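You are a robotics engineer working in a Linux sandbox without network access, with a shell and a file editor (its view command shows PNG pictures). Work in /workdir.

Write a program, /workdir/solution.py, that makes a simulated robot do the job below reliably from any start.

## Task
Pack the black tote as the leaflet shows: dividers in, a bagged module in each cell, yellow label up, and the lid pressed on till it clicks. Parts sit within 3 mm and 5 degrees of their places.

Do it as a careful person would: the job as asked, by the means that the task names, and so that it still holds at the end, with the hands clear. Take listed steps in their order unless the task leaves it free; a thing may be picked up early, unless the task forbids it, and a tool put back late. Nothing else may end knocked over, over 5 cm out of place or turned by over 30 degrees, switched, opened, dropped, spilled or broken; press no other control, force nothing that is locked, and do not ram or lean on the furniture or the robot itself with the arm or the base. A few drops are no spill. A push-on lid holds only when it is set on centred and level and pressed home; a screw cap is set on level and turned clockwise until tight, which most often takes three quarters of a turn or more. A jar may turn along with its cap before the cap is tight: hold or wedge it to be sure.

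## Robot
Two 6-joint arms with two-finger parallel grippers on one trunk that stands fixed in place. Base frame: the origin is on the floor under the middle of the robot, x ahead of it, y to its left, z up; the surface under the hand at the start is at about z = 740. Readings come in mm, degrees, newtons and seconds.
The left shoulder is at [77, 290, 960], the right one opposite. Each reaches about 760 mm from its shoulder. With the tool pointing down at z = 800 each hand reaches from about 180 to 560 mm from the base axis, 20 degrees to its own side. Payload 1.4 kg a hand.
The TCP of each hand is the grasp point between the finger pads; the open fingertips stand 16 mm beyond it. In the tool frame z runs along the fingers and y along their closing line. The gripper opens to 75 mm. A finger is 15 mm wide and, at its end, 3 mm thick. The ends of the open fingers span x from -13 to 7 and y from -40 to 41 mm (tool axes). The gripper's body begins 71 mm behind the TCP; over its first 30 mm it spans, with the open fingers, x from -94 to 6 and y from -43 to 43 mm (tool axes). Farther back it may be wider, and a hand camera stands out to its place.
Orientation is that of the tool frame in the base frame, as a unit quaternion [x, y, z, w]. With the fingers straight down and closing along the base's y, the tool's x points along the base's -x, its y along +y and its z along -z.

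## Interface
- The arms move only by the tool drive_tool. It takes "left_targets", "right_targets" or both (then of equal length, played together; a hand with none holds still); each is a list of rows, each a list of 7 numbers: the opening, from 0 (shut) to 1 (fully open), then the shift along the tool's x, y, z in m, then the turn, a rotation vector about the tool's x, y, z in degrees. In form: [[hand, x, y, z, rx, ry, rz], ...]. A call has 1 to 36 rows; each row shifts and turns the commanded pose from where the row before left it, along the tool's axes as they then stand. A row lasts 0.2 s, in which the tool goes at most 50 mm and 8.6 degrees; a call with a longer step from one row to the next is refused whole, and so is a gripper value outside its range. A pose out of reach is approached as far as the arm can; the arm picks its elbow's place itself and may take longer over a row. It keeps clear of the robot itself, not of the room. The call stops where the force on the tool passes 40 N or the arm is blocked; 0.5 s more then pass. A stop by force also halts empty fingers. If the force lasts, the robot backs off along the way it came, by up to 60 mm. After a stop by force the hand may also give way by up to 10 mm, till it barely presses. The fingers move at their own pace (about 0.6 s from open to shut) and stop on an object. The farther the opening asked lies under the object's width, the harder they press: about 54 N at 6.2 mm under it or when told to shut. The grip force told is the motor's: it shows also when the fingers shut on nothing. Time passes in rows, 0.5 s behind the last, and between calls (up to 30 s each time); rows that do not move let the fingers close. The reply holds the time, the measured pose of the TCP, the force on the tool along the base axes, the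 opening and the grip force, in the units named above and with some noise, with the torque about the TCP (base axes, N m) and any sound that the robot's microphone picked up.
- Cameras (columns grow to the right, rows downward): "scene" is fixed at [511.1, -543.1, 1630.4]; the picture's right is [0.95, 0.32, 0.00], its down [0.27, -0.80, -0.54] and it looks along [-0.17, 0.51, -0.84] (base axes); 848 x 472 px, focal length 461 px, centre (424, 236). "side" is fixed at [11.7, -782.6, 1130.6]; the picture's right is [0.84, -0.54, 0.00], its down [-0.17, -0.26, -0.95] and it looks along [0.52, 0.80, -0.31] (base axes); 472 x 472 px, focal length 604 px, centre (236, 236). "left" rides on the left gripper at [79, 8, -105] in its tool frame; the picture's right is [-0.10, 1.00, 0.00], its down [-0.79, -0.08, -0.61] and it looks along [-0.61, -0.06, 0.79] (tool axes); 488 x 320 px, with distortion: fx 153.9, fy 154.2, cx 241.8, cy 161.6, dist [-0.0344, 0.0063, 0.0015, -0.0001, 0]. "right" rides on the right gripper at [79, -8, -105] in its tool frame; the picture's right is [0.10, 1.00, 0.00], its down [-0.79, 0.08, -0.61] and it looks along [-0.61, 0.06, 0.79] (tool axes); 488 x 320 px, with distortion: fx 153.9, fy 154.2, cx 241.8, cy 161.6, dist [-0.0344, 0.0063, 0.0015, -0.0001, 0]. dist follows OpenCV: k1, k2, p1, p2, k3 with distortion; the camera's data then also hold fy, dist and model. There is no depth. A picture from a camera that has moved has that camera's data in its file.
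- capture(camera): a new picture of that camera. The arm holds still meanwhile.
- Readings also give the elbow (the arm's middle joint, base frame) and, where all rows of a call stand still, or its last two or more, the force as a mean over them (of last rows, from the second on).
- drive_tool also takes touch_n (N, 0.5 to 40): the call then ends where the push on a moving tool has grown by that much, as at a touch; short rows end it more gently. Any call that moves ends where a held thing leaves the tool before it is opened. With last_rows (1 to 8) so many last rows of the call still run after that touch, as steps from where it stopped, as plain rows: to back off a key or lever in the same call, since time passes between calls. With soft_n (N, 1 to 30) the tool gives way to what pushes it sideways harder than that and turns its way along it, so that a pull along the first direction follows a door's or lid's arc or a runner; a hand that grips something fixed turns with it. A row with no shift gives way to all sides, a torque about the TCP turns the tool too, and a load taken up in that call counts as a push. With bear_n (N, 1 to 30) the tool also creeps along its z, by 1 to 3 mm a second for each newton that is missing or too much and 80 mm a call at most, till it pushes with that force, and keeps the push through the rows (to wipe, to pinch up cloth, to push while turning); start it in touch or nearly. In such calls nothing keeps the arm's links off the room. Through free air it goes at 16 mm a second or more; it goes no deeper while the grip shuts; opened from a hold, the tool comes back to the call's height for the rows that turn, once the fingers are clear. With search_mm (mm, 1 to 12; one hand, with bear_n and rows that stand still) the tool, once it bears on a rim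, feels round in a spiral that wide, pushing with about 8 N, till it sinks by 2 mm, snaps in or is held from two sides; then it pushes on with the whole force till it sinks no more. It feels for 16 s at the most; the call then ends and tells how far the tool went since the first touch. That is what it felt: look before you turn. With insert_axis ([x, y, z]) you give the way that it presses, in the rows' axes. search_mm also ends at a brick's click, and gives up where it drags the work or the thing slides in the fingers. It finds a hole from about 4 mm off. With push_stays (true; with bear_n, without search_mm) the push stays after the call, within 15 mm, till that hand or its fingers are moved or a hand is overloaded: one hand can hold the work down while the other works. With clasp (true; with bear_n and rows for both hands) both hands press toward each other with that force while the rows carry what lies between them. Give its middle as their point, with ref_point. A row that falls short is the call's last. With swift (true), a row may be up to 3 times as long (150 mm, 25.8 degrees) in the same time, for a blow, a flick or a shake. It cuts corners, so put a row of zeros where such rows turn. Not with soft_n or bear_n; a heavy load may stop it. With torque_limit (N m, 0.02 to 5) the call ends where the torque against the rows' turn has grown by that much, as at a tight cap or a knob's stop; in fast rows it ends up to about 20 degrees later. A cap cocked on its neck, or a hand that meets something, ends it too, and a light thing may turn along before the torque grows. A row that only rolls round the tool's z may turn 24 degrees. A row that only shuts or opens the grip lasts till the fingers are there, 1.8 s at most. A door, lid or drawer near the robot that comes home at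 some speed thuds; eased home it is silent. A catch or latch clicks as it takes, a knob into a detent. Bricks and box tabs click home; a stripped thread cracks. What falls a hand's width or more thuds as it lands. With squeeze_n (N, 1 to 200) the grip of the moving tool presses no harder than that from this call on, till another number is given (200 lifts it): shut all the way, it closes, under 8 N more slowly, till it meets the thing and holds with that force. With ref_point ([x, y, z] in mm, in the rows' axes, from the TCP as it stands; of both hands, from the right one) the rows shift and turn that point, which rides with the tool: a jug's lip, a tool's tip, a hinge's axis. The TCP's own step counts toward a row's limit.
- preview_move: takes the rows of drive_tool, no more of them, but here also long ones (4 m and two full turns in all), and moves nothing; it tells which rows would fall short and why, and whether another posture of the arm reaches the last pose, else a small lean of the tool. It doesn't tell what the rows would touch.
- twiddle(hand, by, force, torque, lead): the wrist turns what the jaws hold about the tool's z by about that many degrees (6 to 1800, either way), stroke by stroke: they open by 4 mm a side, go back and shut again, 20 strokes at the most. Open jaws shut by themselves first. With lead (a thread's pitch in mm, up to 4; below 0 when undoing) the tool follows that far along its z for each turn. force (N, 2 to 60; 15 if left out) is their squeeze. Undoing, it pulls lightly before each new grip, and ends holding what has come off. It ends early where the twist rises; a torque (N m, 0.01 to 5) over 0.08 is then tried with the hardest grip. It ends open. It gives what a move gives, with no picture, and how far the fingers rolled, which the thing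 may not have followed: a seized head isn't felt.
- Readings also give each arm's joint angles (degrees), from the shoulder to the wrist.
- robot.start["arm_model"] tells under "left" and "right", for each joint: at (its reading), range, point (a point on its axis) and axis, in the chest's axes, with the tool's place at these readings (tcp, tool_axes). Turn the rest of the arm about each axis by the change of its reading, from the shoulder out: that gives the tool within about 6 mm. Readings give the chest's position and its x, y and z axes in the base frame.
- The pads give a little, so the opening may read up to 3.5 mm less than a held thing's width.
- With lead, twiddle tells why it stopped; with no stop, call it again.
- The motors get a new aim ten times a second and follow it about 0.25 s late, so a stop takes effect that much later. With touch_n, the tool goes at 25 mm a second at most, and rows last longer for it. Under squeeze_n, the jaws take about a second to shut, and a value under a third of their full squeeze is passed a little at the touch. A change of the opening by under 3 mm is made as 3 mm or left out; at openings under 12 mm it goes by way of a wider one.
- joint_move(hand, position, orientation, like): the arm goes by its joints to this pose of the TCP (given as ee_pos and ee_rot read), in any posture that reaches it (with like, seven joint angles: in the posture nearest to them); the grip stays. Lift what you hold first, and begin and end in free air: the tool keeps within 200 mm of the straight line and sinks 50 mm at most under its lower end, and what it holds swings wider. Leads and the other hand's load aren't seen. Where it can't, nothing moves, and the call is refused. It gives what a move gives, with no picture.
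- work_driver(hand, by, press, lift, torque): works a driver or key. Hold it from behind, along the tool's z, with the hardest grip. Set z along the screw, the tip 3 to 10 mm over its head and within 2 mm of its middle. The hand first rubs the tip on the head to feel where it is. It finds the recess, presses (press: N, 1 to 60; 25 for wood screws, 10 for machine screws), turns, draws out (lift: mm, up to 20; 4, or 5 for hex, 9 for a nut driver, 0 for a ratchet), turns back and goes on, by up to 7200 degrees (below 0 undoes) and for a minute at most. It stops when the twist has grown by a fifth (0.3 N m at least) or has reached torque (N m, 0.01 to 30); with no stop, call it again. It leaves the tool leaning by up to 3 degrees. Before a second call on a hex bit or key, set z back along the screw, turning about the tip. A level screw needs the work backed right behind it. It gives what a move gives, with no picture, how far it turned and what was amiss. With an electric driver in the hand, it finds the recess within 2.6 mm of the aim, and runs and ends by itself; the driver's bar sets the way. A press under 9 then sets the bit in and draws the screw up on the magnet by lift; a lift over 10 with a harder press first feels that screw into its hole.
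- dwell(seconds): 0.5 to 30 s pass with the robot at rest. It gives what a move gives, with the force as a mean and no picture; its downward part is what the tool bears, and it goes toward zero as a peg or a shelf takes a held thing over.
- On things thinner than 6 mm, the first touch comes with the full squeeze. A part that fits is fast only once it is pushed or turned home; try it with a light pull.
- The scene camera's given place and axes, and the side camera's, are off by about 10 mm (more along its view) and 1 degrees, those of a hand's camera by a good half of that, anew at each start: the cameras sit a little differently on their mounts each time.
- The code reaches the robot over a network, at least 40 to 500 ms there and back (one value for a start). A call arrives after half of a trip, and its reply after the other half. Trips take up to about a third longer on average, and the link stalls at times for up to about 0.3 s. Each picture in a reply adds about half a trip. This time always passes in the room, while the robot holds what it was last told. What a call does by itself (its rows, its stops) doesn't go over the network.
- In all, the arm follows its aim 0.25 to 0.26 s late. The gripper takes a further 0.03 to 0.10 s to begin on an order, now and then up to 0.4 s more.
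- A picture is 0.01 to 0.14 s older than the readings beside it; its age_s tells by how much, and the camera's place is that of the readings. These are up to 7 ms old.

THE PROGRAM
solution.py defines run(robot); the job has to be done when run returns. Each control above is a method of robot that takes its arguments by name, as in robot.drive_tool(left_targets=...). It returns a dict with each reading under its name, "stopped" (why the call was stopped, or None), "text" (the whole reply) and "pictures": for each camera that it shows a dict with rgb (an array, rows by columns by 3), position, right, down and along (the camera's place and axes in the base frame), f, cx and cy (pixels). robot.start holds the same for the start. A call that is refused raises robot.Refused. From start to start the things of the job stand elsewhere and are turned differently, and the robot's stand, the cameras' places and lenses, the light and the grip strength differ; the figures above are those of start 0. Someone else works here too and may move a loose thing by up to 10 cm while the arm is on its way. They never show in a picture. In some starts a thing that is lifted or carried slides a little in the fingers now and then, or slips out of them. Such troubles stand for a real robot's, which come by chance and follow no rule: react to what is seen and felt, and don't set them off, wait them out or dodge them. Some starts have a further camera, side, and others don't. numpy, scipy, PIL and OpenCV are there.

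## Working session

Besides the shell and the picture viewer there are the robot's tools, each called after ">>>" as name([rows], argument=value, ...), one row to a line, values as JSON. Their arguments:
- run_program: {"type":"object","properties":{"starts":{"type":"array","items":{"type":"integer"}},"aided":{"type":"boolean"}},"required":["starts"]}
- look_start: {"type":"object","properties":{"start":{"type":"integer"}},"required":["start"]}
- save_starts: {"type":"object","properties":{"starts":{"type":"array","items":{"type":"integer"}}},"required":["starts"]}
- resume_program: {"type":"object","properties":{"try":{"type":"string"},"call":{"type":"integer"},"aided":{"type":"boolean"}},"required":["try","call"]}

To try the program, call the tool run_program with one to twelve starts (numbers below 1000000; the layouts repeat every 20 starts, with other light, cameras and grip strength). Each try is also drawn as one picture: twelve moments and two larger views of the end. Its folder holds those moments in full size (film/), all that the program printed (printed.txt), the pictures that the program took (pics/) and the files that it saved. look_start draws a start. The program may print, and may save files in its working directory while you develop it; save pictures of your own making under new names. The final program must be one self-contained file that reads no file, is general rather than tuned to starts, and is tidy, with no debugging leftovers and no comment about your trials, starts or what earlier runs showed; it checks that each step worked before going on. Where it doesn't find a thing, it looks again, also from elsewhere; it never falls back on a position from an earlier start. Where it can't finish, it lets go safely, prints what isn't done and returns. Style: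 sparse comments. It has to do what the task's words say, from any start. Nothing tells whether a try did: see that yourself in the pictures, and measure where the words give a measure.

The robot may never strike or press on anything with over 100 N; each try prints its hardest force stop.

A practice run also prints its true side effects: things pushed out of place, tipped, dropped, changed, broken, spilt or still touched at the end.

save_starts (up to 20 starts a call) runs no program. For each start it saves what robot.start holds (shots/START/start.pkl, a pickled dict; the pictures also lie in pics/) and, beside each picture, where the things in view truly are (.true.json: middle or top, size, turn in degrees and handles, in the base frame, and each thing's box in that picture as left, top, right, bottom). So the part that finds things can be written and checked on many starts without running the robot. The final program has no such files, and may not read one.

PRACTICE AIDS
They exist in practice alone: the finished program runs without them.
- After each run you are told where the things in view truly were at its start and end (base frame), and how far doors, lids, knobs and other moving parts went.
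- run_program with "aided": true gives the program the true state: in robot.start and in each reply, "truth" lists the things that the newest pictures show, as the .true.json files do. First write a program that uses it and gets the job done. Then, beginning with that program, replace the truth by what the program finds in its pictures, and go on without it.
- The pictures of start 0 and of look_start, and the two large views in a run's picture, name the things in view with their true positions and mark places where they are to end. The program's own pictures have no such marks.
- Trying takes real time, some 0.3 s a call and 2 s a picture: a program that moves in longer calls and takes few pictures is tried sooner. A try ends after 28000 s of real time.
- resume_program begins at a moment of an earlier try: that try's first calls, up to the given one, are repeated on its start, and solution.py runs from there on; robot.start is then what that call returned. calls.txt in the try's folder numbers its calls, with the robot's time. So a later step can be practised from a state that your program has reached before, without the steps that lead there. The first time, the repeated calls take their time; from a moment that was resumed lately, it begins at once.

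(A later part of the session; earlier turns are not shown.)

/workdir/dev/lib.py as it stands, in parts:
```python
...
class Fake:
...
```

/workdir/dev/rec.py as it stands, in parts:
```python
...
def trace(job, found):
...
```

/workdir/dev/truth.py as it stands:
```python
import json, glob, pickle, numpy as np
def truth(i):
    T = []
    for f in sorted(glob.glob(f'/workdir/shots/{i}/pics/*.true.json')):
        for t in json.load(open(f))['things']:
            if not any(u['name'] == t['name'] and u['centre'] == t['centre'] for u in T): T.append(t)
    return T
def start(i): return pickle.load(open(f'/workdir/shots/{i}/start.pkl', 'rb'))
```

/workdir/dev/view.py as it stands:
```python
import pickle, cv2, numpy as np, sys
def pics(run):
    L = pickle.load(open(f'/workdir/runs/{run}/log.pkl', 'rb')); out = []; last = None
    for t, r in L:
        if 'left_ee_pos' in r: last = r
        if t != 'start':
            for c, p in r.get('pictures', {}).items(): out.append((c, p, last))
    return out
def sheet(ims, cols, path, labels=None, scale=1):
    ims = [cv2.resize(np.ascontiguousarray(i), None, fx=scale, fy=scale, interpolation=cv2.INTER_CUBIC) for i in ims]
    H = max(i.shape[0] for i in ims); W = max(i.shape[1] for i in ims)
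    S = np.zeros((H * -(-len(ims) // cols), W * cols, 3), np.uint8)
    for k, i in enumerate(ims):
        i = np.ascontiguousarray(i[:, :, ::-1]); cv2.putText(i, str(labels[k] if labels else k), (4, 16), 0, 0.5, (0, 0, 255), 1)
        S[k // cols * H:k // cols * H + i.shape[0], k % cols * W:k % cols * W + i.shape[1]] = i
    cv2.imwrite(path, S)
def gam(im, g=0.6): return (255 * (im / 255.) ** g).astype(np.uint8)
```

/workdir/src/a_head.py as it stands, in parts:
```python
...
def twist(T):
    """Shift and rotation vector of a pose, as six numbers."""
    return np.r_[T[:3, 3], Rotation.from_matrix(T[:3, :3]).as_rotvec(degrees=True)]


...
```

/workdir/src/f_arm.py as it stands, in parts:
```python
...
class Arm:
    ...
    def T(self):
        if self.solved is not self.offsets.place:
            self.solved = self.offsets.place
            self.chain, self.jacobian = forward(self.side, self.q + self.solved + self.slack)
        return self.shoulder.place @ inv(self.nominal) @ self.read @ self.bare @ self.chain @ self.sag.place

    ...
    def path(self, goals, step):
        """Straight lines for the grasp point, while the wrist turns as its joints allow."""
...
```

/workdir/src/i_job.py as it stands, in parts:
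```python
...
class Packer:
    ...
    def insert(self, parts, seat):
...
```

```bash
cd /workdir; cat dev/rec.py dev/m_try.py dev/lib.py dev/show.py dev/err.py dev/replay.py dev/track.py; ls runs
```

```text
class Recorder:
    def __init__(self, robot):
        self.robot, self.start, self.Refused = robot, robot.start, robot.Refused
        self.log, self.base = [('start', robot.start)], 0

    def __getattr__(self, name):
        def call(**kw):
            reply = getattr(self.robot, name)(**kw)
            self.log.append(((name, kw), reply))
            if name != 'capture':
                extra = [l for l in reply['text'].split('\n') if not l.startswith(('t:', 'left_', 'right_', 'chest', 'stops so far')) and 'joints allow' not in l]
                if extra: log('   TEXT', len(self.log) - 1, ' | '.join(extra)[:300])
            return reply
        return call

    def save(self):
        import pickle
        pickle.dump(self.log, open('log.pkl', 'wb'))
        pickle.dump(TRACE, open('trace.pkl', 'wb'))
        open('log.txt', 'w').write('\n'.join(LINES) + '\n')


LINES, TRACE = [], []


def log(*a):
    f = lambda x: '[' + ' '.join('%.1f' % v for v in x) + ']' if isinstance(x, np.ndarray) else '%.2f' % x if isinstance(x, (float, np.floating)) else '(' + ','.join(f(v) for v in x) + ')' if isinstance(x, tuple) else str(x)
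    LINES.append('p%d ' % (len(TRACE) - 1) + ' '.join(f(x) for x in a))


def trace(job, found):
    sc = job.scene
    for k, view in enumerate(job.views):
        arm = view.camera.parent
        TRACE.append(dict(call=len(job.robot.log) - len(job.views) + k, hand=arm.hand,
                          arms={a.hand: (a.camera.place, a.offsets.place, a.sag.place, a.shoulder.place, a.slack.copy()) for a in sc.arms},
                          things=[(sc.all.index(t), t.T, getattr(t.parent, 'hand', None), tuple(map(int, found[t]))) for t in sc.known]))


SNAPS = {}


def registry(sc):
    return sc.all + [x for a in sc.arms for x in (a, a.shoulder, a.offsets, a.sag, a.camera)] + [None]


def snapshot(job):
    import pickle
    sc = job.scene; R = registry(sc)
    reply = job.robot.dwell(seconds=0.5)
    for a in sc.arms: a.note(reply)
    n = job.robot.base + len(job.robot.log) - 1
    SNAPS[n] = dict(things={i: (x.place, R.index(x.parent) if hasattr(x, 'parent') else None, getattr(x, 'leeway', None)) for i, x in enumerate(R) if hasattr(x, 'place')},
                    members=[R.index(m) for m in sc.belief.members], cov=sc.belief.cov.copy(), watcher=R.index(job.watcher), t=reply['t'],
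                    arms=[(a.opening, R.index(a.held), a.slack.copy(), a.aimed) for a in sc.arms])
    log('SNAP', n, reply['t'])
    pickle.dump(SNAPS, open('snaps.pkl', 'wb'))


def resumed(robot, run):
    """A Packer in the state that an earlier try had at this moment."""
    import pickle
    now = robot.start
    n, S = min(pickle.load(open(f'/workdir/runs/{run}/snaps.pkl', 'rb')).items(), key=lambda kv: abs(kv[1]['t'] - now['t']))
    robot.start = pickle.load(open(f'/workdir/runs/{run}/log.pkl', 'rb'))[0][1]
    robot.log = [('start', robot.start), (('dwell', {}), now)]; robot.base = n - 1
    job = Packer(robot); sc = job.scene; R = registry(sc)
    for a in sc.arms: a.note(now)
    for i, (place, parent, leeway) in S['things'].items():
        R[i].place = place
        if parent is not None: R[i].parent, R[i].leeway = R[parent], leeway
    sc.belief.members, sc.belief.cov, job.watcher = [R[i] for i in S['members']], S['cov'], R[S['watcher']]
    for a, (o, h, s, aimed) in zip(sc.arms, S['arms']): a.opening, a.held, a.slack, a.solved, a.aimed = o, R[h], s, None, aimed
    return job


def run(robot):
    robot = Recorder(robot)
    job = resumed(robot, open('/workdir/tmp/from').read().strip()) if robot.start['t'] > 1 else Packer(robot)
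    try:
        job.pack()
    except Exception as e:
        import traceback
        print(repr(e)[:200]); log(traceback.format_exc()[-900:])
        robot.dwell(seconds=1); job.look(*job.arms); robot.capture(camera='scene')
    robot.save()
import sys, pickle, glob
sys.path.insert(0, '/workdir/dev')
import numpy as np
np.set_printoptions(precision=2, suppress=True, linewidth=200)
for _f in sorted(glob.glob('/workdir/src/*.py')):
    exec(compile(open(_f).read(), _f, 'exec'))
from view import pics, sheet, gam
from truth import truth, start
def cam_pose(p): 
    R = np.array([p['right'], p['down'], p['along']]).T; u, _, v = np.linalg.svd(R)
    return pose(p['position'], u @ v)
def read_pose(r, h): return pose(r[h + '_ee_pos'], Rotation.from_quat(r[h + '_ee_rot']).as_matrix())
def draw(view, things, S=3, allthings=None, crop=None, g=0.6, wire=False):
    im = cv2.resize(gam(view.rgb.clip(0, 255), g), None, fx=S, fy=S, interpolation=cv2.INTER_CUBIC)
    px = lambda uv: tuple(int(round(((x + .5) * S - .5) * 8)) for x in uv)
    cs, _ = cv2.findContours(cv2.resize((view.hidden[False] > 0).astype(np.uint8), None, fx=S, fy=S, interpolation=cv2.INTER_NEAREST), cv2.RETR_LIST, cv2.CHAIN_APPROX_SIMPLE)
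    cv2.drawContours(im, cs, -1, (255, 128, 0), 1)
    for t in things:
        if wire:
            for s in t.solids:
                for a, b in s.ends:
                    L = apply(inv(view.T) @ t.T, np.linspace(a, b, 12))
                    L = L[L[:, 2] > 5]
                    uv = view.pixels(L).clip(-2000, 2000)
                    for u, v in zip(uv, uv[1:]): cv2.line(im, px(u), px(v), (255, 0, 255), 1, cv2.LINE_AA, 3)
        else:
            P, N, C = outline(view, t, allthings or things)
            U = view.project(apply(t.T, P)); o, w = find_edges(view, t, U, N, C, 2)
            for uv, ok in zip(U, (w > 0.3) & (abs(o) < 1.2)): cv2.circle(im, px(uv), 3 * S, (0, 255, 255) if ok else (255, 0, 0), -1, cv2.LINE_AA, 3)
    if crop: im = im[crop[1] * S:crop[3] * S, crop[0] * S:crop[2] * S]
    return im

def log(*a): print(*[round(x, 2) if isinstance(x, float) else x for x in a])
class Fake:
    def __init__(s, run):
        s.L = pickle.load(open(f'/workdir/runs/{run}/log.pkl', 'rb')); s.start = s.L[0][1]
    def capture(s, camera): return s.now
    def shots(s, sc):
        for t, r in s.L[1:]:
            if 'left_ee_pos' in r:
                for a in sc.arms: a.note(r)
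            elif r.get('pictures'):
                s.now = r; yield [a for a in sc.arms if a.hand in r['pictures']][0]

def find_run(key): return key if glob.glob(f'/workdir/runs/{key}') else sorted(glob.glob(f'/workdir/runs/{key}*'))[0].split('/')[-1]
def set_arm(x, s):
    x.camera.place, x.offsets.place, x.sag.place = s[:3]
    x.shoulder.place, x.slack = s[3:] if len(s) > 3 else (x.nominal, np.zeros(6))
    x.solved = None
def restore(F, t):
    """scene, arm, view and things of a traced look"""
    sc = Scene(F); arm = [x for x in sc.arms if x.hand == t['hand']][0]
    last = [r for n, r in F.L[:t['call']] if 'left_ee_pos' in r][-1]
    for x in sc.arms:
        x.note(last); set_arm(x, t['arms'][x.hand])
    F.now = F.L[t['call']][1]; arm.picture()
    for k, T, c, f in t['things']:
        th = sc.all[k]; a = [x for x in sc.arms if x.hand == c]
        if a: sc.put(th, a[0], inv(a[0].T) @ T, GRIPPED); a[0].held = th
        else: sc.put(th, None, T, th.leeway)
    return sc, arm, arm.picture()
"""show.py run out.png idx [idx...] [-w] [-s S] [-c x0,y0,x1,y1] [-n cols] [-r]: overlays of traced looks"""
import sys; sys.path.insert(0, '/workdir/dev')
from lib import *
import argparse
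ap = argparse.ArgumentParser(); ap.add_argument('run'); ap.add_argument('out'); ap.add_argument('idx', type=int, nargs='+')
ap.add_argument('-w', action='store_true'); ap.add_argument('-r', action='store_true'); ap.add_argument('-s', type=int, default=2); ap.add_argument('-c'); ap.add_argument('-n', type=int, default=2)
a = ap.parse_args()
run = find_run(a.run)
F = Fake(run); TR = pickle.load(open(f'/workdir/runs/{run}/trace.pkl', 'rb'))
ims = []
for i in a.idx:
    sc, arm, v = restore(F, TR[i]); things = sc.known
    crop = a.c and [int(x) for x in a.c.split(',')]
    ims.append(draw(v, [] if a.r else things + [arm.fingers], a.s, crop=crop, wire=a.w))
sheet(ims, a.n, a.out, a.idx)
"""err.py run [from to]: estimate minus truth of the held part and the tote at each look (aided runs)"""
import sys; sys.path.insert(0,'/workdir/dev')
from lib import *
run = find_run(sys.argv[1])
F = Fake(run); TR = pickle.load(open(f'/workdir/runs/{run}/trace.pkl','rb'))
lo, hi = (int(sys.argv[2]), int(sys.argv[3])) if len(sys.argv) > 2 else (0, len(TR))
def name(k): return {1:('black tote',37),2:('lid',18.5),4:('short divider',26)}.get(k, ('long divider',26) if 4<k<8 else ('bagged module',29) if k>8 else None)
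def err(k,T,tr):
    n,h = name(k); c = apply(T,[0,0,h]); cand=[x for x in tr if n in x['name'] and 'holder' not in x['name']]
    if not cand: return None
    x=min(cand,key=lambda x:np.linalg.norm(x['centre']-c))
    return '%s d=%s yaw %.0f tilt est %.0f true %d'%(n[:6], (c-x['centre']).round(1), (yaw_of(T)-x['yaw']+90)%180-90, np.degrees(np.arccos(min(1,T[2,2]))), x.get('tilt',0))
for i in range(lo,min(hi+1,len(TR))):
    t=TR[i]; tr=F.L[t['call']][1].get('truth',[])
    out=[]
    for k,T,c,f in t['things']:
        if c: out.append('HELD %s %s'%(err(k,T,tr),f))
    for k,T,c,f in t['things']:
        if k==1 and out: out.append(str(err(k,T,tr))[6:30])
    if out: print(i,t['hand'][0],' | '.join(out))
"""Replays the looks of a run through the present src (estimation only)."""
import os; os.environ['OMP_NUM_THREADS'] = os.environ['OPENBLAS_NUM_THREADS'] = '1'
import sys; sys.path.insert(0, '/workdir/dev')
import lib
from lib import *
lib.log = lambda *a: None
NAMES = lambda k: {1: ('black tote', 37), 2: ('lid', 18.5), 4: ('short divider', 26)}.get(k, ('long divider', 26) if 4 < k < 8 else ('bagged module', 29) if k > 8 else None)
def terr(k, T, tr):
    n, h = NAMES(k); c = apply(T, [0, 0, h]); cand = [x for x in tr if n in x['name'] and 'holder' not in x['name']]
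    if not cand: return np.full(3, np.nan)
    x = min(cand, key=lambda x: np.linalg.norm(x['centre'] - c)); d = c - x['centre']
    return d if np.linalg.norm(d) < 16 else np.full(3, np.nan)
def replay(key, setup=None, upto=9999):
    run = find_run(key); F = Fake(run); TR = pickle.load(open(f'/workdir/runs/{run}/trace.pkl', 'rb'))
    by = {t['call']: (i, t) for i, t in enumerate(TR)}
    sc = Scene(F); views = []; seen = {}
    if setup: setup(sc)
    for n, (c, r) in enumerate(F.L):
        if n == 0: continue
        if 'left_ee_pos' in r:
            for a in sc.arms:
                if a.hand + '_targets' in c[1] or c[1].get('hand') == a.hand: a.note(r)
            continue
        if c[0] != 'capture' or c[1]['camera'] not in SIDE: continue
        arm = [a for a in sc.arms if a.hand == c[1]['camera']][0]; F.now = r
        if n not in by:
            if not sc.known:
                seen.setdefault(arm.hand, []).append(arm.picture())
                if len(seen[arm.hand]) > 1: arm.find_fingers(seen[arm.hand])
            continue
        i, t = by[n]
        if i > upto: return
        if not views:
            arm.picture()
            for k, T, hand, f in t['things']:
                th = sc.all[k]; a = [x for x in sc.arms if x.hand == hand]
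                if a and th.parent is not a[0]:
                    old = Arm.__new__(Arm); old.__dict__.update(a[0].__dict__); old.offsets, old.sag, old.shoulder, old.camera = Offsets(), Thing(), Thing(), Thing(); set_arm(old, t['arms'][hand])
                    sc.put(th, a[0], inv(old.T) @ T, GRIPPED); a[0].held = th; th.leeway = np.array(GRIPPED)
                elif not a and isinstance(th.parent, Arm):
                    th.parent.held = None; tote = [x[1] for x in t['things'] if x[0] == 1][0]
                    p = inv(tote) @ T
                    seat = shift(0 if k < 8 else 43.5 * np.sign(p[0, 3]), 31 * round(p[1, 3] / 31) if k < 8 else 31 * np.floor(p[1, 3] / 31) + 15.5, 7 if k > 2 else 62) @ turn(z=90 * round(yaw_of(p) / 90))
                    if hasattr(sc, 'seat'): sc.seat(th, seat)
                    else: th.leeway = np.array([0.7, 0.7, 0.2, 0.4, 0.2, 0.5]); sc.put(th, sc.tote, seat, [2, 2, 2, 1.5, 1, 1.5])
                elif th not in sc.known:
                    if th.parent is None:
                        if th is sc.nest and T[1, 0] < 0: T = T @ turn(z=180)
                        sc.put(th, None, T, [5, 5, 0, 0, 0, 1.5])
                    else: sc.belief.add(th, 0.7 * th.leeway)
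        views.append(arm.picture())
        if n + 1 in by and F.L[n + 1][0][1]['camera'] != arm.hand: continue
        found = sc.read(views)
        if i + 1 < len(TR):
            for k, T, hand, f in TR[i + 1]['things']:
                if sc.all[k] in sc.colours and sc.all[k] not in sc.known: sc.search(views[0], sc.all[k])
        yield i, sc, views, found, r.get('truth', []) + F.L[n - len(views) + 1][1].get('truth', [])
        views = []
if __name__ == '__main__':
    for key in sys.argv[1:]:
        R = []
        for i, sc, views, found, tr in replay(key):
            for a in sc.arms:
                if a.held and found[sc.tote][1] > 50:
                    k = sc.all.index(a.held); e, et = terr(k, a.held.T, tr), terr(1, sc.tote.T, tr)
                    R.append([k, *(e - et)]); print(i, a.held.name[:6], 'rel', (e - et).round(1), 'tote', et.round(1), *found[a.held], *found[sc.tote])
        R = np.array(R)
        for nm, m in (('cards', (R[:, 0] > 3) & (R[:, 0] < 8)), ('modules', R[:, 0] > 8)): print(nm, np.nanmean(R[m, 1:], 0), np.nanstd(R[m, 1:], 0))
        for k, th in enumerate(sc.all):
            if k > 3 and th.parent is sc.tote: print(th.name, th.place[:3, 3], terr(k, th.T, tr) - terr(1, sc.tote.T, tr))
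"""track.py run from to names...: true centres of named things at each call (aided runs), with the moving arm's state"""
import sys; sys.path.insert(0,'/workdir/dev')
from lib import *
F=Fake(find_run(sys.argv[1])); lo,hi=int(sys.argv[2]),int(sys.argv[3])
for n in range(lo,min(hi+1,len(F.L))):
    k,r=F.L[n]
    if 'left_ee_pos' not in r: continue
    h=[h for h in SIDE if h+'_targets' in k[1]]
    if not h: print(n,k[0]); continue
    h=h[0]; T=read_pose(r,h); out=[]
    for nm in sys.argv[4:]:
        c=[x for x in r.get('truth',[]) if nm in x['name'] and ('holder' in nm or 'holder' not in x['name'])]
        if c: x=min(c,key=lambda x:np.linalg.norm(x['centre']-T[:3,3])); out.append('%s %d,%d,%d y%d t%d'%(nm[:4],*x['centre'],x['yaw'],x.get('tilt',0)))
    print(n,h[0],len(k[1][h+'_targets']),'t%.0f'%r['t'],T[:3,3].round().astype(int),'gap',r[h+'_finger_gap'],r[h+'_finger_force'],'F',r[h+'_force'],'el',r[h+'_joint angles'][3],'|',' | '.join(out))
002_start0
003_start17
004_start1
005_start11
005_start27
005_start7
006_start12
006_start17
006_start19
006_start5
007_start7
008_start7
009_start7
010_start7
011_start0
011_start11
011_start16
011_start3
012_start0
013_start0
013_start1
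013_start11
013_start17
014_start11
015_start21
015_start31
```

```bash
cd /workdir; head -60 runs/015_start21/log.txt | cut -c1-220; python3 dev/show.py 015_start21 tmp/a.png 0 1 2 3 4 5 6 7 8 -s 1 -n 3
```

```text
p-1 fingers (181,192) [-3.8 -5.8 -5.0 -0.1 -0.2 -0.3]
p-1 fingers (166,226) [-2.3 -3.1 8.0 -0.2 0.2 0.6]
p0 search nest 0.83 0.75 [445.1 -111.5 772.7]
p1 search nest 0.84 1.00 [445.0 -113.9 772.7]
p2 search lid 0.56 1.00 [254.8 -196.8 755.2]
p3 search bag holder 0.87 1.00 [360.3 -435.0 774.0]
p4 search divider holder 0.64 1.00 [389.9 172.8 770.6]
p4 plan short divider left pitch,offset,lean,tilt (28,0,0.00,0.00)
p4 watch right 21 (250,25,15) False
p5 at part (111,121) [332.8 183.5 746.0]
p6 at part (82,91) [329.9 183.3 746.0]
p6 gripped 2.20 54.10 [0.2 1.7 0.4] [-1.1 -0.3 0.7 0.0 -0.2 0.1]
p6 slid? [4.1 0.0 6.3 0.0 -3.7 0.0] (48,109) (87,104)
p8 held (87,104) (124,325) off [16.4 -0.0 90.4 1.2 -1.8 -1.3]
p8   low [-0.2 2.3 77.2 0.7 0.2 -0.1] [1.9 -1.6 -0.5] -1.85
p8   low [0.5 -0.4 72.2 0.0 0.0 0.2] [1.9 -1.5 0.9] 1.73
p8   low [-0.9 -0.2 66.5 0.1 -0.1 0.1] [2.8 -2.1 0.0] -0.21
p8   cen [0.9 0.2 -0.0 -0.1 0.1 -0.1]
p8   cen [1.0 2.4 0.0 0.2 -0.0 0.1]
p8   cen [0.6 2.6 0.0 0.4 -0.0 0.1]
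p8   cen [1.9 -0.1 0.0 -0.1 -0.2 0.1]
p8   cen [-0.0 -0.1 -0.0 0.0 -0.0 0.0]
p8 slid? [-0.7 -0.0 -0.2 0.0 0.4 0.0] (99,116) (97,115)
p10 held (99,116) (124,338) off [-0.0 0.7 64.4 0.3 0.1 0.0]
p10   cen [0.0 -0.7 0.0 -0.3 -0.1 -0.0]
p10   low [0.6 1.0 60.0 0.2 0.1 0.2] [4.4 -5.4 1.4] 0.76
p10   low [0.8 0.2 55.9 -0.1 -0.2 0.1] [1.4 -1.6 0.4] 2.83
p10   low [0.8 0.7 47.9 -0.1 -0.2 0.0] [1.0 0.0 -0.1] 0.97
p10   low [0.1 0.7 42.6 -0.1 -0.2 0.0] [0.9 -0.9 0.2] 2.01
p10   low [0.3 0.7 41.5 -0.1 -0.2 0.1] [0.8 -1.7 0.6] 3.86
p10 slid? [-3.9 -0.0 -2.6 0.0 4.2 -0.0] (75,89) (64,90)
p12 held (75,89) (100,318) off [0.4 0.9 41.2 0.1 -0.1 -0.0]
p12   low [0.7 0.5 34.1 -0.1 -0.2 0.1] [3.0 -3.2 0.7] 2.68
p12   low [0.0 0.1 28.7 0.1 -0.1 -0.0] [1.6 -1.0 1.0] 2.91
p12   low [0.8 -0.6 24.6 0.1 -0.1 -0.0] [-1.1 1.1 0.6] 4.72
p12   low [0.2 -1.5 18.9 -0.2 -0.2 -0.1] [0.0 -1.2 0.9] 4.97
p12   low [0.5 -1.1 12.8 -0.2 -0.2 -0.0] [0.6 -0.8 0.6] 4.90
p12   low [-0.1 -1.0 5.5 -0.3 -0.3 -0.2] [0.0 -3.8 0.2] 3.61
p12   low [-0.8 -0.2 1.5 -0.1 -0.2 -0.2] [-0.4 -1.0 0.4] 3.46
p12 release True 747.00 [-0.8 -0.2 1.5 -0.1 -0.2 -0.2] [-0.4 -1.0 0.4] 25.16
p12 opened 11.40 [-0.9 0.9 0.5 0.0 0.1 -0.1]
p14 PLACED short divider (0,109) [-0.0 0.0 0.0 -0.0 -0.0 0.0]
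p14 Traceback (most recent call last):
  File "solution.py", line 1239, in run
    job.pack()
    ~~~~~~~~^^
  File "solution.py", line 1154, in pack
    self.insert([part for part in parts if part.parent is not scene.tote], seat)
    ~~~~~~~~~~~^^^^^^^^^^^^^^^^^^^^^^^^^^^^^^^^^^^^^^^^^^^^^^^^^^^^^^^^^^^^^^^^^
  File "solution.py", line 1116, in insert
    raise Trouble('tote')
<run_path>.Trouble: tote
```

View /workdir/tmp/a.png

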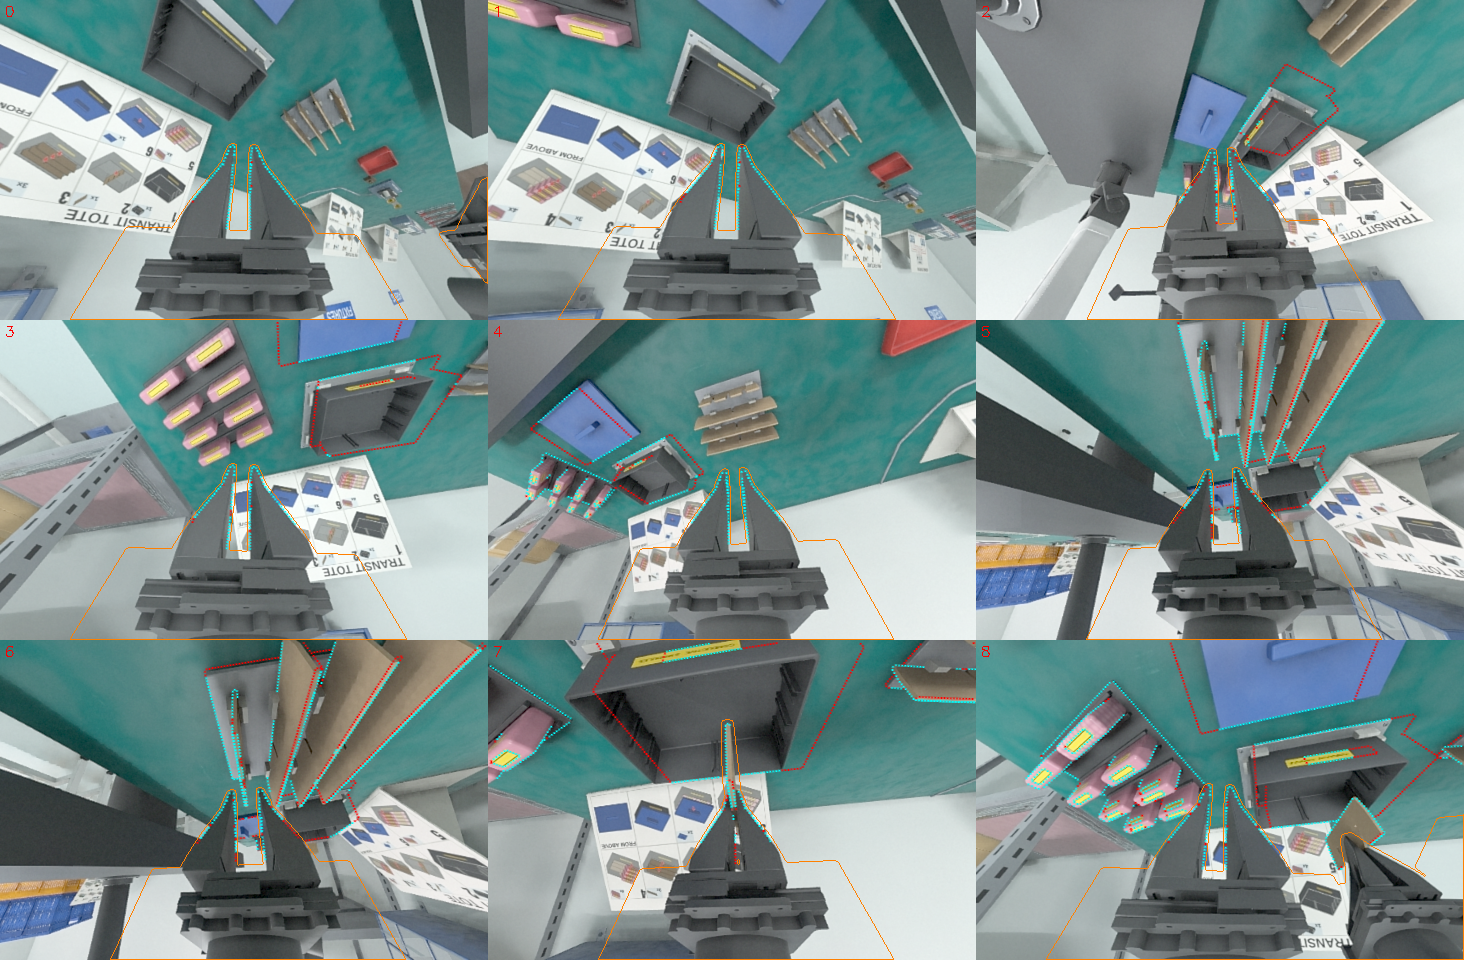

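```bash
cd /workdir; cat > tmp/t.py <<'E'
import sys; sys.path.insert(0,'/workdir/dev')
from lib import *
run='015_start21'
F = Fake(run); TR = pickle.load(open(f'/workdir/runs/{run}/trace.pkl','rb'))
for i,t in enumerate(TR[:9]):
    last = [r for n, r in F.L[:t['call']] if 'left_ee_pos' in r][-1]
    h=t['hand']
    print(i,h,t['call'],last[h+'_joint angles'],last[h+'_ee_pos'], 'F',last[h+'_force'])
    c,o,s,sh,sl=t['arms'][h]
    print('   off',o,'sag',twist(s),'sh',twist(sh))
    print('   ',[(k,T[:3,3].round(),f) for k,T,c,f in t['things'] if k in (0,1,2,3,8)])
for n,(c,r) in enumerate(F.L[:30]):
    if n and c[0]!='capture': print(n,c[0],{k:(len(v) if isinstance(v,list) else v) for k,v in c[1].items()},r['t'],r['left_joint angles'],r['right_joint angles'])
    elif n: print(n,c, [p.get('age_s') for p in r['pictures'].values()])
print([(x['name'],x['centre'],x['yaw']) for x in F.L[0][1]['truth']])
E
python3 tmp/t.py; cat dev/campose.py
```

```text
0 right 11 [35.0, 24.8, 0.0, 63.0, 76.3, 90.6, 1.9] [385.4, -72.6, 1025.8] F [1.8, 0.8, 0.7]
   off [ 0.  0. -0.  0.  0. -0.] sag [-0. -0. -0.  0. -0. -0.] sh [  60. -300.  960.   -0.   -0.    0.]
    []
1 right 13 [27.1, 16.0, 0.0, 77.4, 74.6, 90.1, 0.8] [369.2, -141.1, 1015.0] F [3.4, 1.6, 2.7]
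   off [ 0. -0. -0. -0.  0. -0.] sag [-0. -0. -0.  0.  0. -0.] sh [  60. -300.  960.   -0.   -0.    0.]
    []
2 left 16 [65.4, 15.3, 0.0, 77.3, 71.3, 91.0, 1.6] [212.1, -28.0, 1020.0] F [-0.2, 1.7, -1.4]
   off [-0.   -0.26 -0.14 -0.62 -0.07  0.24] sag [-0.02 -0.01 -0.01  0.   -0.01 -0.01] sh [ 59.97 299.81 960.22  -0.03  -0.06   0.  ]
    [(0, array([ 445., -113.,  740.]), (19, 50)), (1, array([ 445., -113.,  740.]), (11, 57))]
3 right 19 [-14.7, 5.9, 0.0, 90.2, 75.7, 90.3, 0.4] [338.4, -373.6, 1012.3] F [-2.0, -1.0, -1.6]
   off [-0.28  0.59  0.04 -0.27 -0.92  1.53] sag [-0.08 -0.01 -0.17 -0.08 -0.03  0.04] sh [  61.46 -300.42  959.33   -0.08   -0.04   -0.07]
    [(0, array([ 439., -109.,  740.]), (34, 71)), (1, array([ 439., -109.,  740.]), (3, 91)), (2, array([ 252., -198.,  740.]), (32, 59))]
4 left 22 [23.7, 2.7, 0.0, 91.7, 73.8, 91.2, 0.8] [324.8, 186.9, 1020.5] F [-0.7, 0.4, -1.5]
   off [-0.33  0.65 -0.32 -0.5   0.53  0.56] sag [-0.08  0.25  0.11 -0.08  0.24 -0.29] sh [ 62.67 297.61 963.24  -0.17   1.69   0.08]
    [(0, array([ 441., -107.,  740.]), (19, 42)), (1, array([ 441., -107.,  740.]), (18, 46)), (2, array([ 253., -191.,  740.]), (31, 83)), (8, array([ 358., -433.,  740.]), (42, 43))]
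5 left 25 [16.2, 3.3, 0.0, 128.5, 39.7, 62.6, -85.1] [327.9, 182.9, 865.6] F [0.5, -0.3, 0.8]
   off [-0.08  0.29 -0.97  0.75  0.85  1.45] sag [-0.12  1.32 -0.35  0.11  0.31 -0.2 ] sh [ 63.94 296.51 963.51  -0.06   2.     0.02]
    [(0, array([ 438., -104.,  740.]), (1, 24)), (1, array([ 438., -104.,  740.]), (11, 29)), (2, array([ 251., -189.,  740.]), (0, 10)), (3, array([386., 174., 740.]), (51, 52)), (8, array([ 359., -432.,  740.]), (0, 0))]
6 left 27 [15.1, 6.2, 0.0, 136.0, 28.3, 62.2, -86.2] [323.4, 188.8, 826.8] F [0.8, 0.0, 1.5]
   off [ 0.06 -0.12 -1.33  1.75  0.87  2.07] sag [ 0.14  1.84 -0.39  0.09  0.19 -0.31] sh [ 64.81 296.46 960.96  -0.05   1.95  -0.01]
    [(0, array([ 437., -103.,  740.]), (1, 11)), (1, array([ 437., -103.,  740.]), (8, 27)), (2, array([ 250., -187.,  740.]), (4, 10)), (3, array([384., 174., 740.]), (37, 71)), (8, array([ 360., -431.,  740.]), (0, 0))]
7 left 34 [50.5, 58.9, 0.0, 39.0, 61.0, 111.2, 43.2] [436.8, -106.7, 887.3] F [-0.2, 2.4, 0.8]
   off [-0.26  0.25 -1.36  2.16  0.45  0.73] sag [-0.47  1.1  -0.31 -0.28  0.05  0.24] sh [ 65.51 299.3  962.33   0.24   1.65   0.06]
    [(0, array([432., -99., 740.]), (47, 92)), (1, array([432., -99., 740.]), (124, 325)), (2, array([ 244., -179.,  740.]), (46, 105)), (3, array([383., 177., 740.]), (6, 35)), (8, array([ 351., -428.,  740.]), (130, 133))]
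8 right 35 [13.5, -3.8, 0.0, 129.6, 40.8, 98.9, 29.8] [309.3, -244.3, 884.9] F [-0.3, -0.2, -0.8]
   off [-0.86  0.1   0.4   1.84 -2.14  1.3 ] sag [-0.77 -0.98  0.23 -0.21  0.17 -0.02] sh [  66.79 -304.06  958.23   -0.01   -0.43   -0.21]
    [(0, array([432., -99., 740.]), (47, 92)), (1, array([432., -99., 740.]), (124, 325)), (2, array([ 244., -179.,  740.]), (46, 105)), (3, array([383., 177., 740.]), (6, 35)), (8, array([ 351., -428.,  740.]), (130, 133))]
1 drive_tool {'left_targets': 6} 1.9 [19.6, 11.5, 0.0, 102.8, 79.8, 85.3, 19.0] [-50.6, 2.4, 0.0, 103.4, 73.7, 90.6, -50.6]
2 ('capture', {'camera': 'left'}) [0.042]
3 drive_tool {'left_targets': 6} 4.5 [-11.3, -0.7, 0.0, 116.8, 77.7, 84.0, 22.7] [-50.6, 2.4, 0.0, 103.4, 73.7, 90.6, -50.6]
4 ('capture', {'camera': 'left'}) [0.027]
5 drive_tool {'right_targets': 10} 8.1 [-11.5, -0.6, 0.0, 116.8, 77.7, 84.0, 22.7] [18.8, 11.8, 0.0, 103.1, 78.8, 85.1, 18.3]
6 ('capture', {'camera': 'right'}) [0.025]
7 drive_tool {'right_targets': 6} 10.6 [-11.5, -0.6, 0.0, 116.8, 77.7, 84.0, 22.7] [-11.2, -0.6, 0.0, 117.0, 78.0, 84.7, 22.5]
8 ('capture', {'camera': 'right'}) [0.023]
9 drive_tool {'left_targets': 6} 13.4 [-26.1, -9.6, 0.0, 114.1, 76.4, 90.1, -25.5] [-11.2, -0.6, 0.0, 117.0, 78.0, 84.7, 22.5]
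10 drive_tool {'right_targets': 12} 16.6 [-26.1, -9.6, 0.0, 114.1, 76.4, 90.1, -25.5] [35.0, 24.8, 0.0, 63.0, 76.3, 90.6, 1.9]
11 ('capture', {'camera': 'right'}) [0.048]
12 drive_tool {'right_targets': 3} 20.1 [-26.1, -9.6, 0.0, 114.1, 76.4, 90.1, -25.5] [27.1, 16.0, 0.0, 77.4, 74.6, 90.1, 0.8]
13 ('capture', {'camera': 'right'}) [0.022]
14 drive_tool {'right_targets': 9} 24.8 [-26.3, -9.6, 0.0, 113.9, 76.4, 90.0, -25.8] [-26.5, -10.9, 0.0, 113.2, 76.3, 90.7, -27.4]
15 drive_tool {'left_targets': 13} 28.2 [65.4, 15.3, 0.0, 77.3, 71.3, 91.0, 1.6] [-26.5, -10.9, 0.0, 113.2, 76.3, 90.7, -27.4]
16 ('capture', {'camera': 'left'}) [0.038]
17 drive_tool {'left_targets': 12} 33.7 [-25.8, -9.4, 0.0, 114.2, 76.4, 90.5, -26.6] [-26.5, -10.9, 0.0, 113.3, 76.3, 90.7, -27.4]
18 drive_tool {'right_targets': 6} 35.7 [-25.9, -9.4, 0.0, 114.1, 76.4, 90.4, -26.8] [-14.7, 5.9, 0.0, 90.2, 75.7, 90.3, 0.4]
19 ('capture', {'camera': 'right'}) [0.048]
20 drive_tool {'right_targets': 4} 43.0 [-25.9, -9.4, 0.0, 114.1, 76.4, 90.4, -26.8] [-25.2, -11.3, 0.0, 114.0, 76.7, 91.0, -27.2]
21 drive_tool {'left_targets': 9} 45.7 [23.7, 2.7, 0.0, 91.7, 73.8, 91.2, 0.8] [-25.5, -11.3, 0.0, 114.1, 76.7, 90.9, -27.6]
22 ('capture', {'camera': 'left'}) [0.032]
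23 drive_tool {'left_targets': 13} 54.3 [16.2, 3.2, 0.0, 128.4, 39.7, 62.6, -85.1] [-25.5, -11.3, 0.0, 114.2, 76.7, 90.9, -27.6]
24 drive_tool {'right_targets': 7} 56.8 [16.2, 3.3, 0.0, 128.5, 39.7, 62.6, -85.1] [13.4, -3.9, 0.0, 129.5, 40.8, 98.9, 29.8]
25 ('capture', {'camera': 'left'}) [0.024]
26 drive_tool {'left_targets': 3} 59.5 [15.1, 6.2, 0.0, 136.0, 28.3, 62.2, -86.2] [13.4, -3.9, 0.0, 129.5, 40.8, 98.8, 29.8]
27 ('capture', {'camera': 'left'}) [0.019]
28 drive_tool {'left_targets': 4} 62.3 [15.4, 11.0, 0.0, 138.6, 20.1, 62.0, -86.3] [13.5, -3.8, 0.0, 129.6, 40.8, 98.9, 29.8]
29 drive_tool {'left_targets': 1} 63.3 [15.7, 11.0, 0.0, 139.0, 19.9, 62.0, -86.1] [13.5, -3.8, 0.0, 129.6, 40.8, 98.9, 29.8]
[('short divider', [321.0, 191.0, 772.0], -100.0), ('long divider', [360.0, 184.0, 772.0], -100.0), ('long divider', [395.0, 178.0, 772.0], -100.0), ('long divider', [431.0, 172.0, 772.0], -100.0), ('bagged module', [262.0, -396.0, 774.0], -74.0), ('bagged module', [314.0, -381.0, 774.0], -74.0), ('bagged module', [366.0, -366.0, 774.0], -74.0), ('bagged module', [418.0, -350.0, 774.0], -74.0), ('bagged module', [292.0, -496.0, 774.0], -74.0), ('bagged module', [344.0, -481.0, 774.0], -74.0), ('bagged module', [395.0, -465.0, 774.0], -74.0), ('bagged module', [447.0, -450.0, 774.0], -74.0), ('blue lid', [243.0, -150.0, 758.0], -90.0), ('bag holder', [355.0, -423.0, 747.0], -74.0), ('divider holder', [376.0, 182.0, 751.0], -100.0), ('black tote', [430.0, -120.0, 777.0], -90.0)]
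"""campose.py runs...: true camera poses of all traced views (aided runs) -> tmp/cam_<run>.pkl"""
import sys; sys.path.insert(0, '/workdir/dev')
from replay import *
for key in sys.argv[1:]:
    run = find_run(key); F = Fake(run); TR = pickle.load(open(f'/workdir/runs/{run}/trace.pkl', 'rb'))
    tr0 = truth(int(run.split('start')[1]) % 20); get = lambda n: [x for x in tr0 if n in x['name']][0]
    out = []
    for i, t in enumerate(TR):
        sc, arm, v = restore(F, t)
        if sc.nest not in sc.known: continue
        Gs = {}
        for th, n, sym in ((sc.nest, 'black tote', 180), (sc.lid, 'lid', 180), (sc.card_holder, 'divider holder', 180), (sc.bag_holder, 'bag holder', 90)):
            if th not in sc.known or th.parent is not None: continue
            x = get(n); dy = (x['yaw'] - yaw_of(th.T) + sym / 2) % sym - sym / 2
            G = shift(*x['centre'][:2], 740) @ turn(z=yaw_of(th.T) + dy) @ inv(th.T)
            if np.linalg.norm((G @ th.T - th.T)[:3, 3]) < 30: Gs[th] = G
        if not Gs: continue
        near = lambda T: min(Gs, key=lambda b: np.linalg.norm((b.T - T)[:2, 3]))
        cam = Gs[near(arm.T)] @ v.T
        for th, G in [(th, Gs[near(th.T)]) for th in sc.known if th.parent is None]: th.place = G @ th.place
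        if sc.tote.T[1, 0] < 0: sc.tote.place = sc.tote.place @ turn(z=180)
        static = [th for th in sc.known if th.parent is None]
        others = sc.known + [arm.fingers]
        b = Belief(); free = Thing(parent=Thing(), place=cam); v.camera = free
        for th in sc.known:
            if th.parent is not None: th.place, th.parent = cam @ inv(arm.camera.T) @ th.T, None
        v.hidden[True] = v.hidden[False]
        others = [o for o in others if o is not arm.fingers]
        b.add(free, [5, 5, 5, 1, 1, 1])
        for th in static: b.add(th, [.05, .05, 0, 0, 0, .02] if th is sc.nest else [.4, .4, 0, 0, 0, .3] if th in Gs or th is sc.tote else [1, 1, .2, .5, .2, .6])
        f = b.fit([(v, th) for th in static], others); n = sum(f.values())
        last = [r for c, r in F.L[:t['call']] if 'left_ee_pos' in r]
        qs = [arm.angles(r) for r in last]
        out.append(dict(i=i, hand=arm.hand, cam=free.place, cov=b.cov[:6, :6], n=n, read=arm.read, mount=arm.mount, qs=np.array(qs), held=arm.held and arm.held.name, force=arm.force))
    pickle.dump(out, open(f'/workdir/tmp/cam_{run}.pkl', 'wb'))
    print(run, len(out), np.percentile([share(o['n']) for o in out], [5, 25, 50]))
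```

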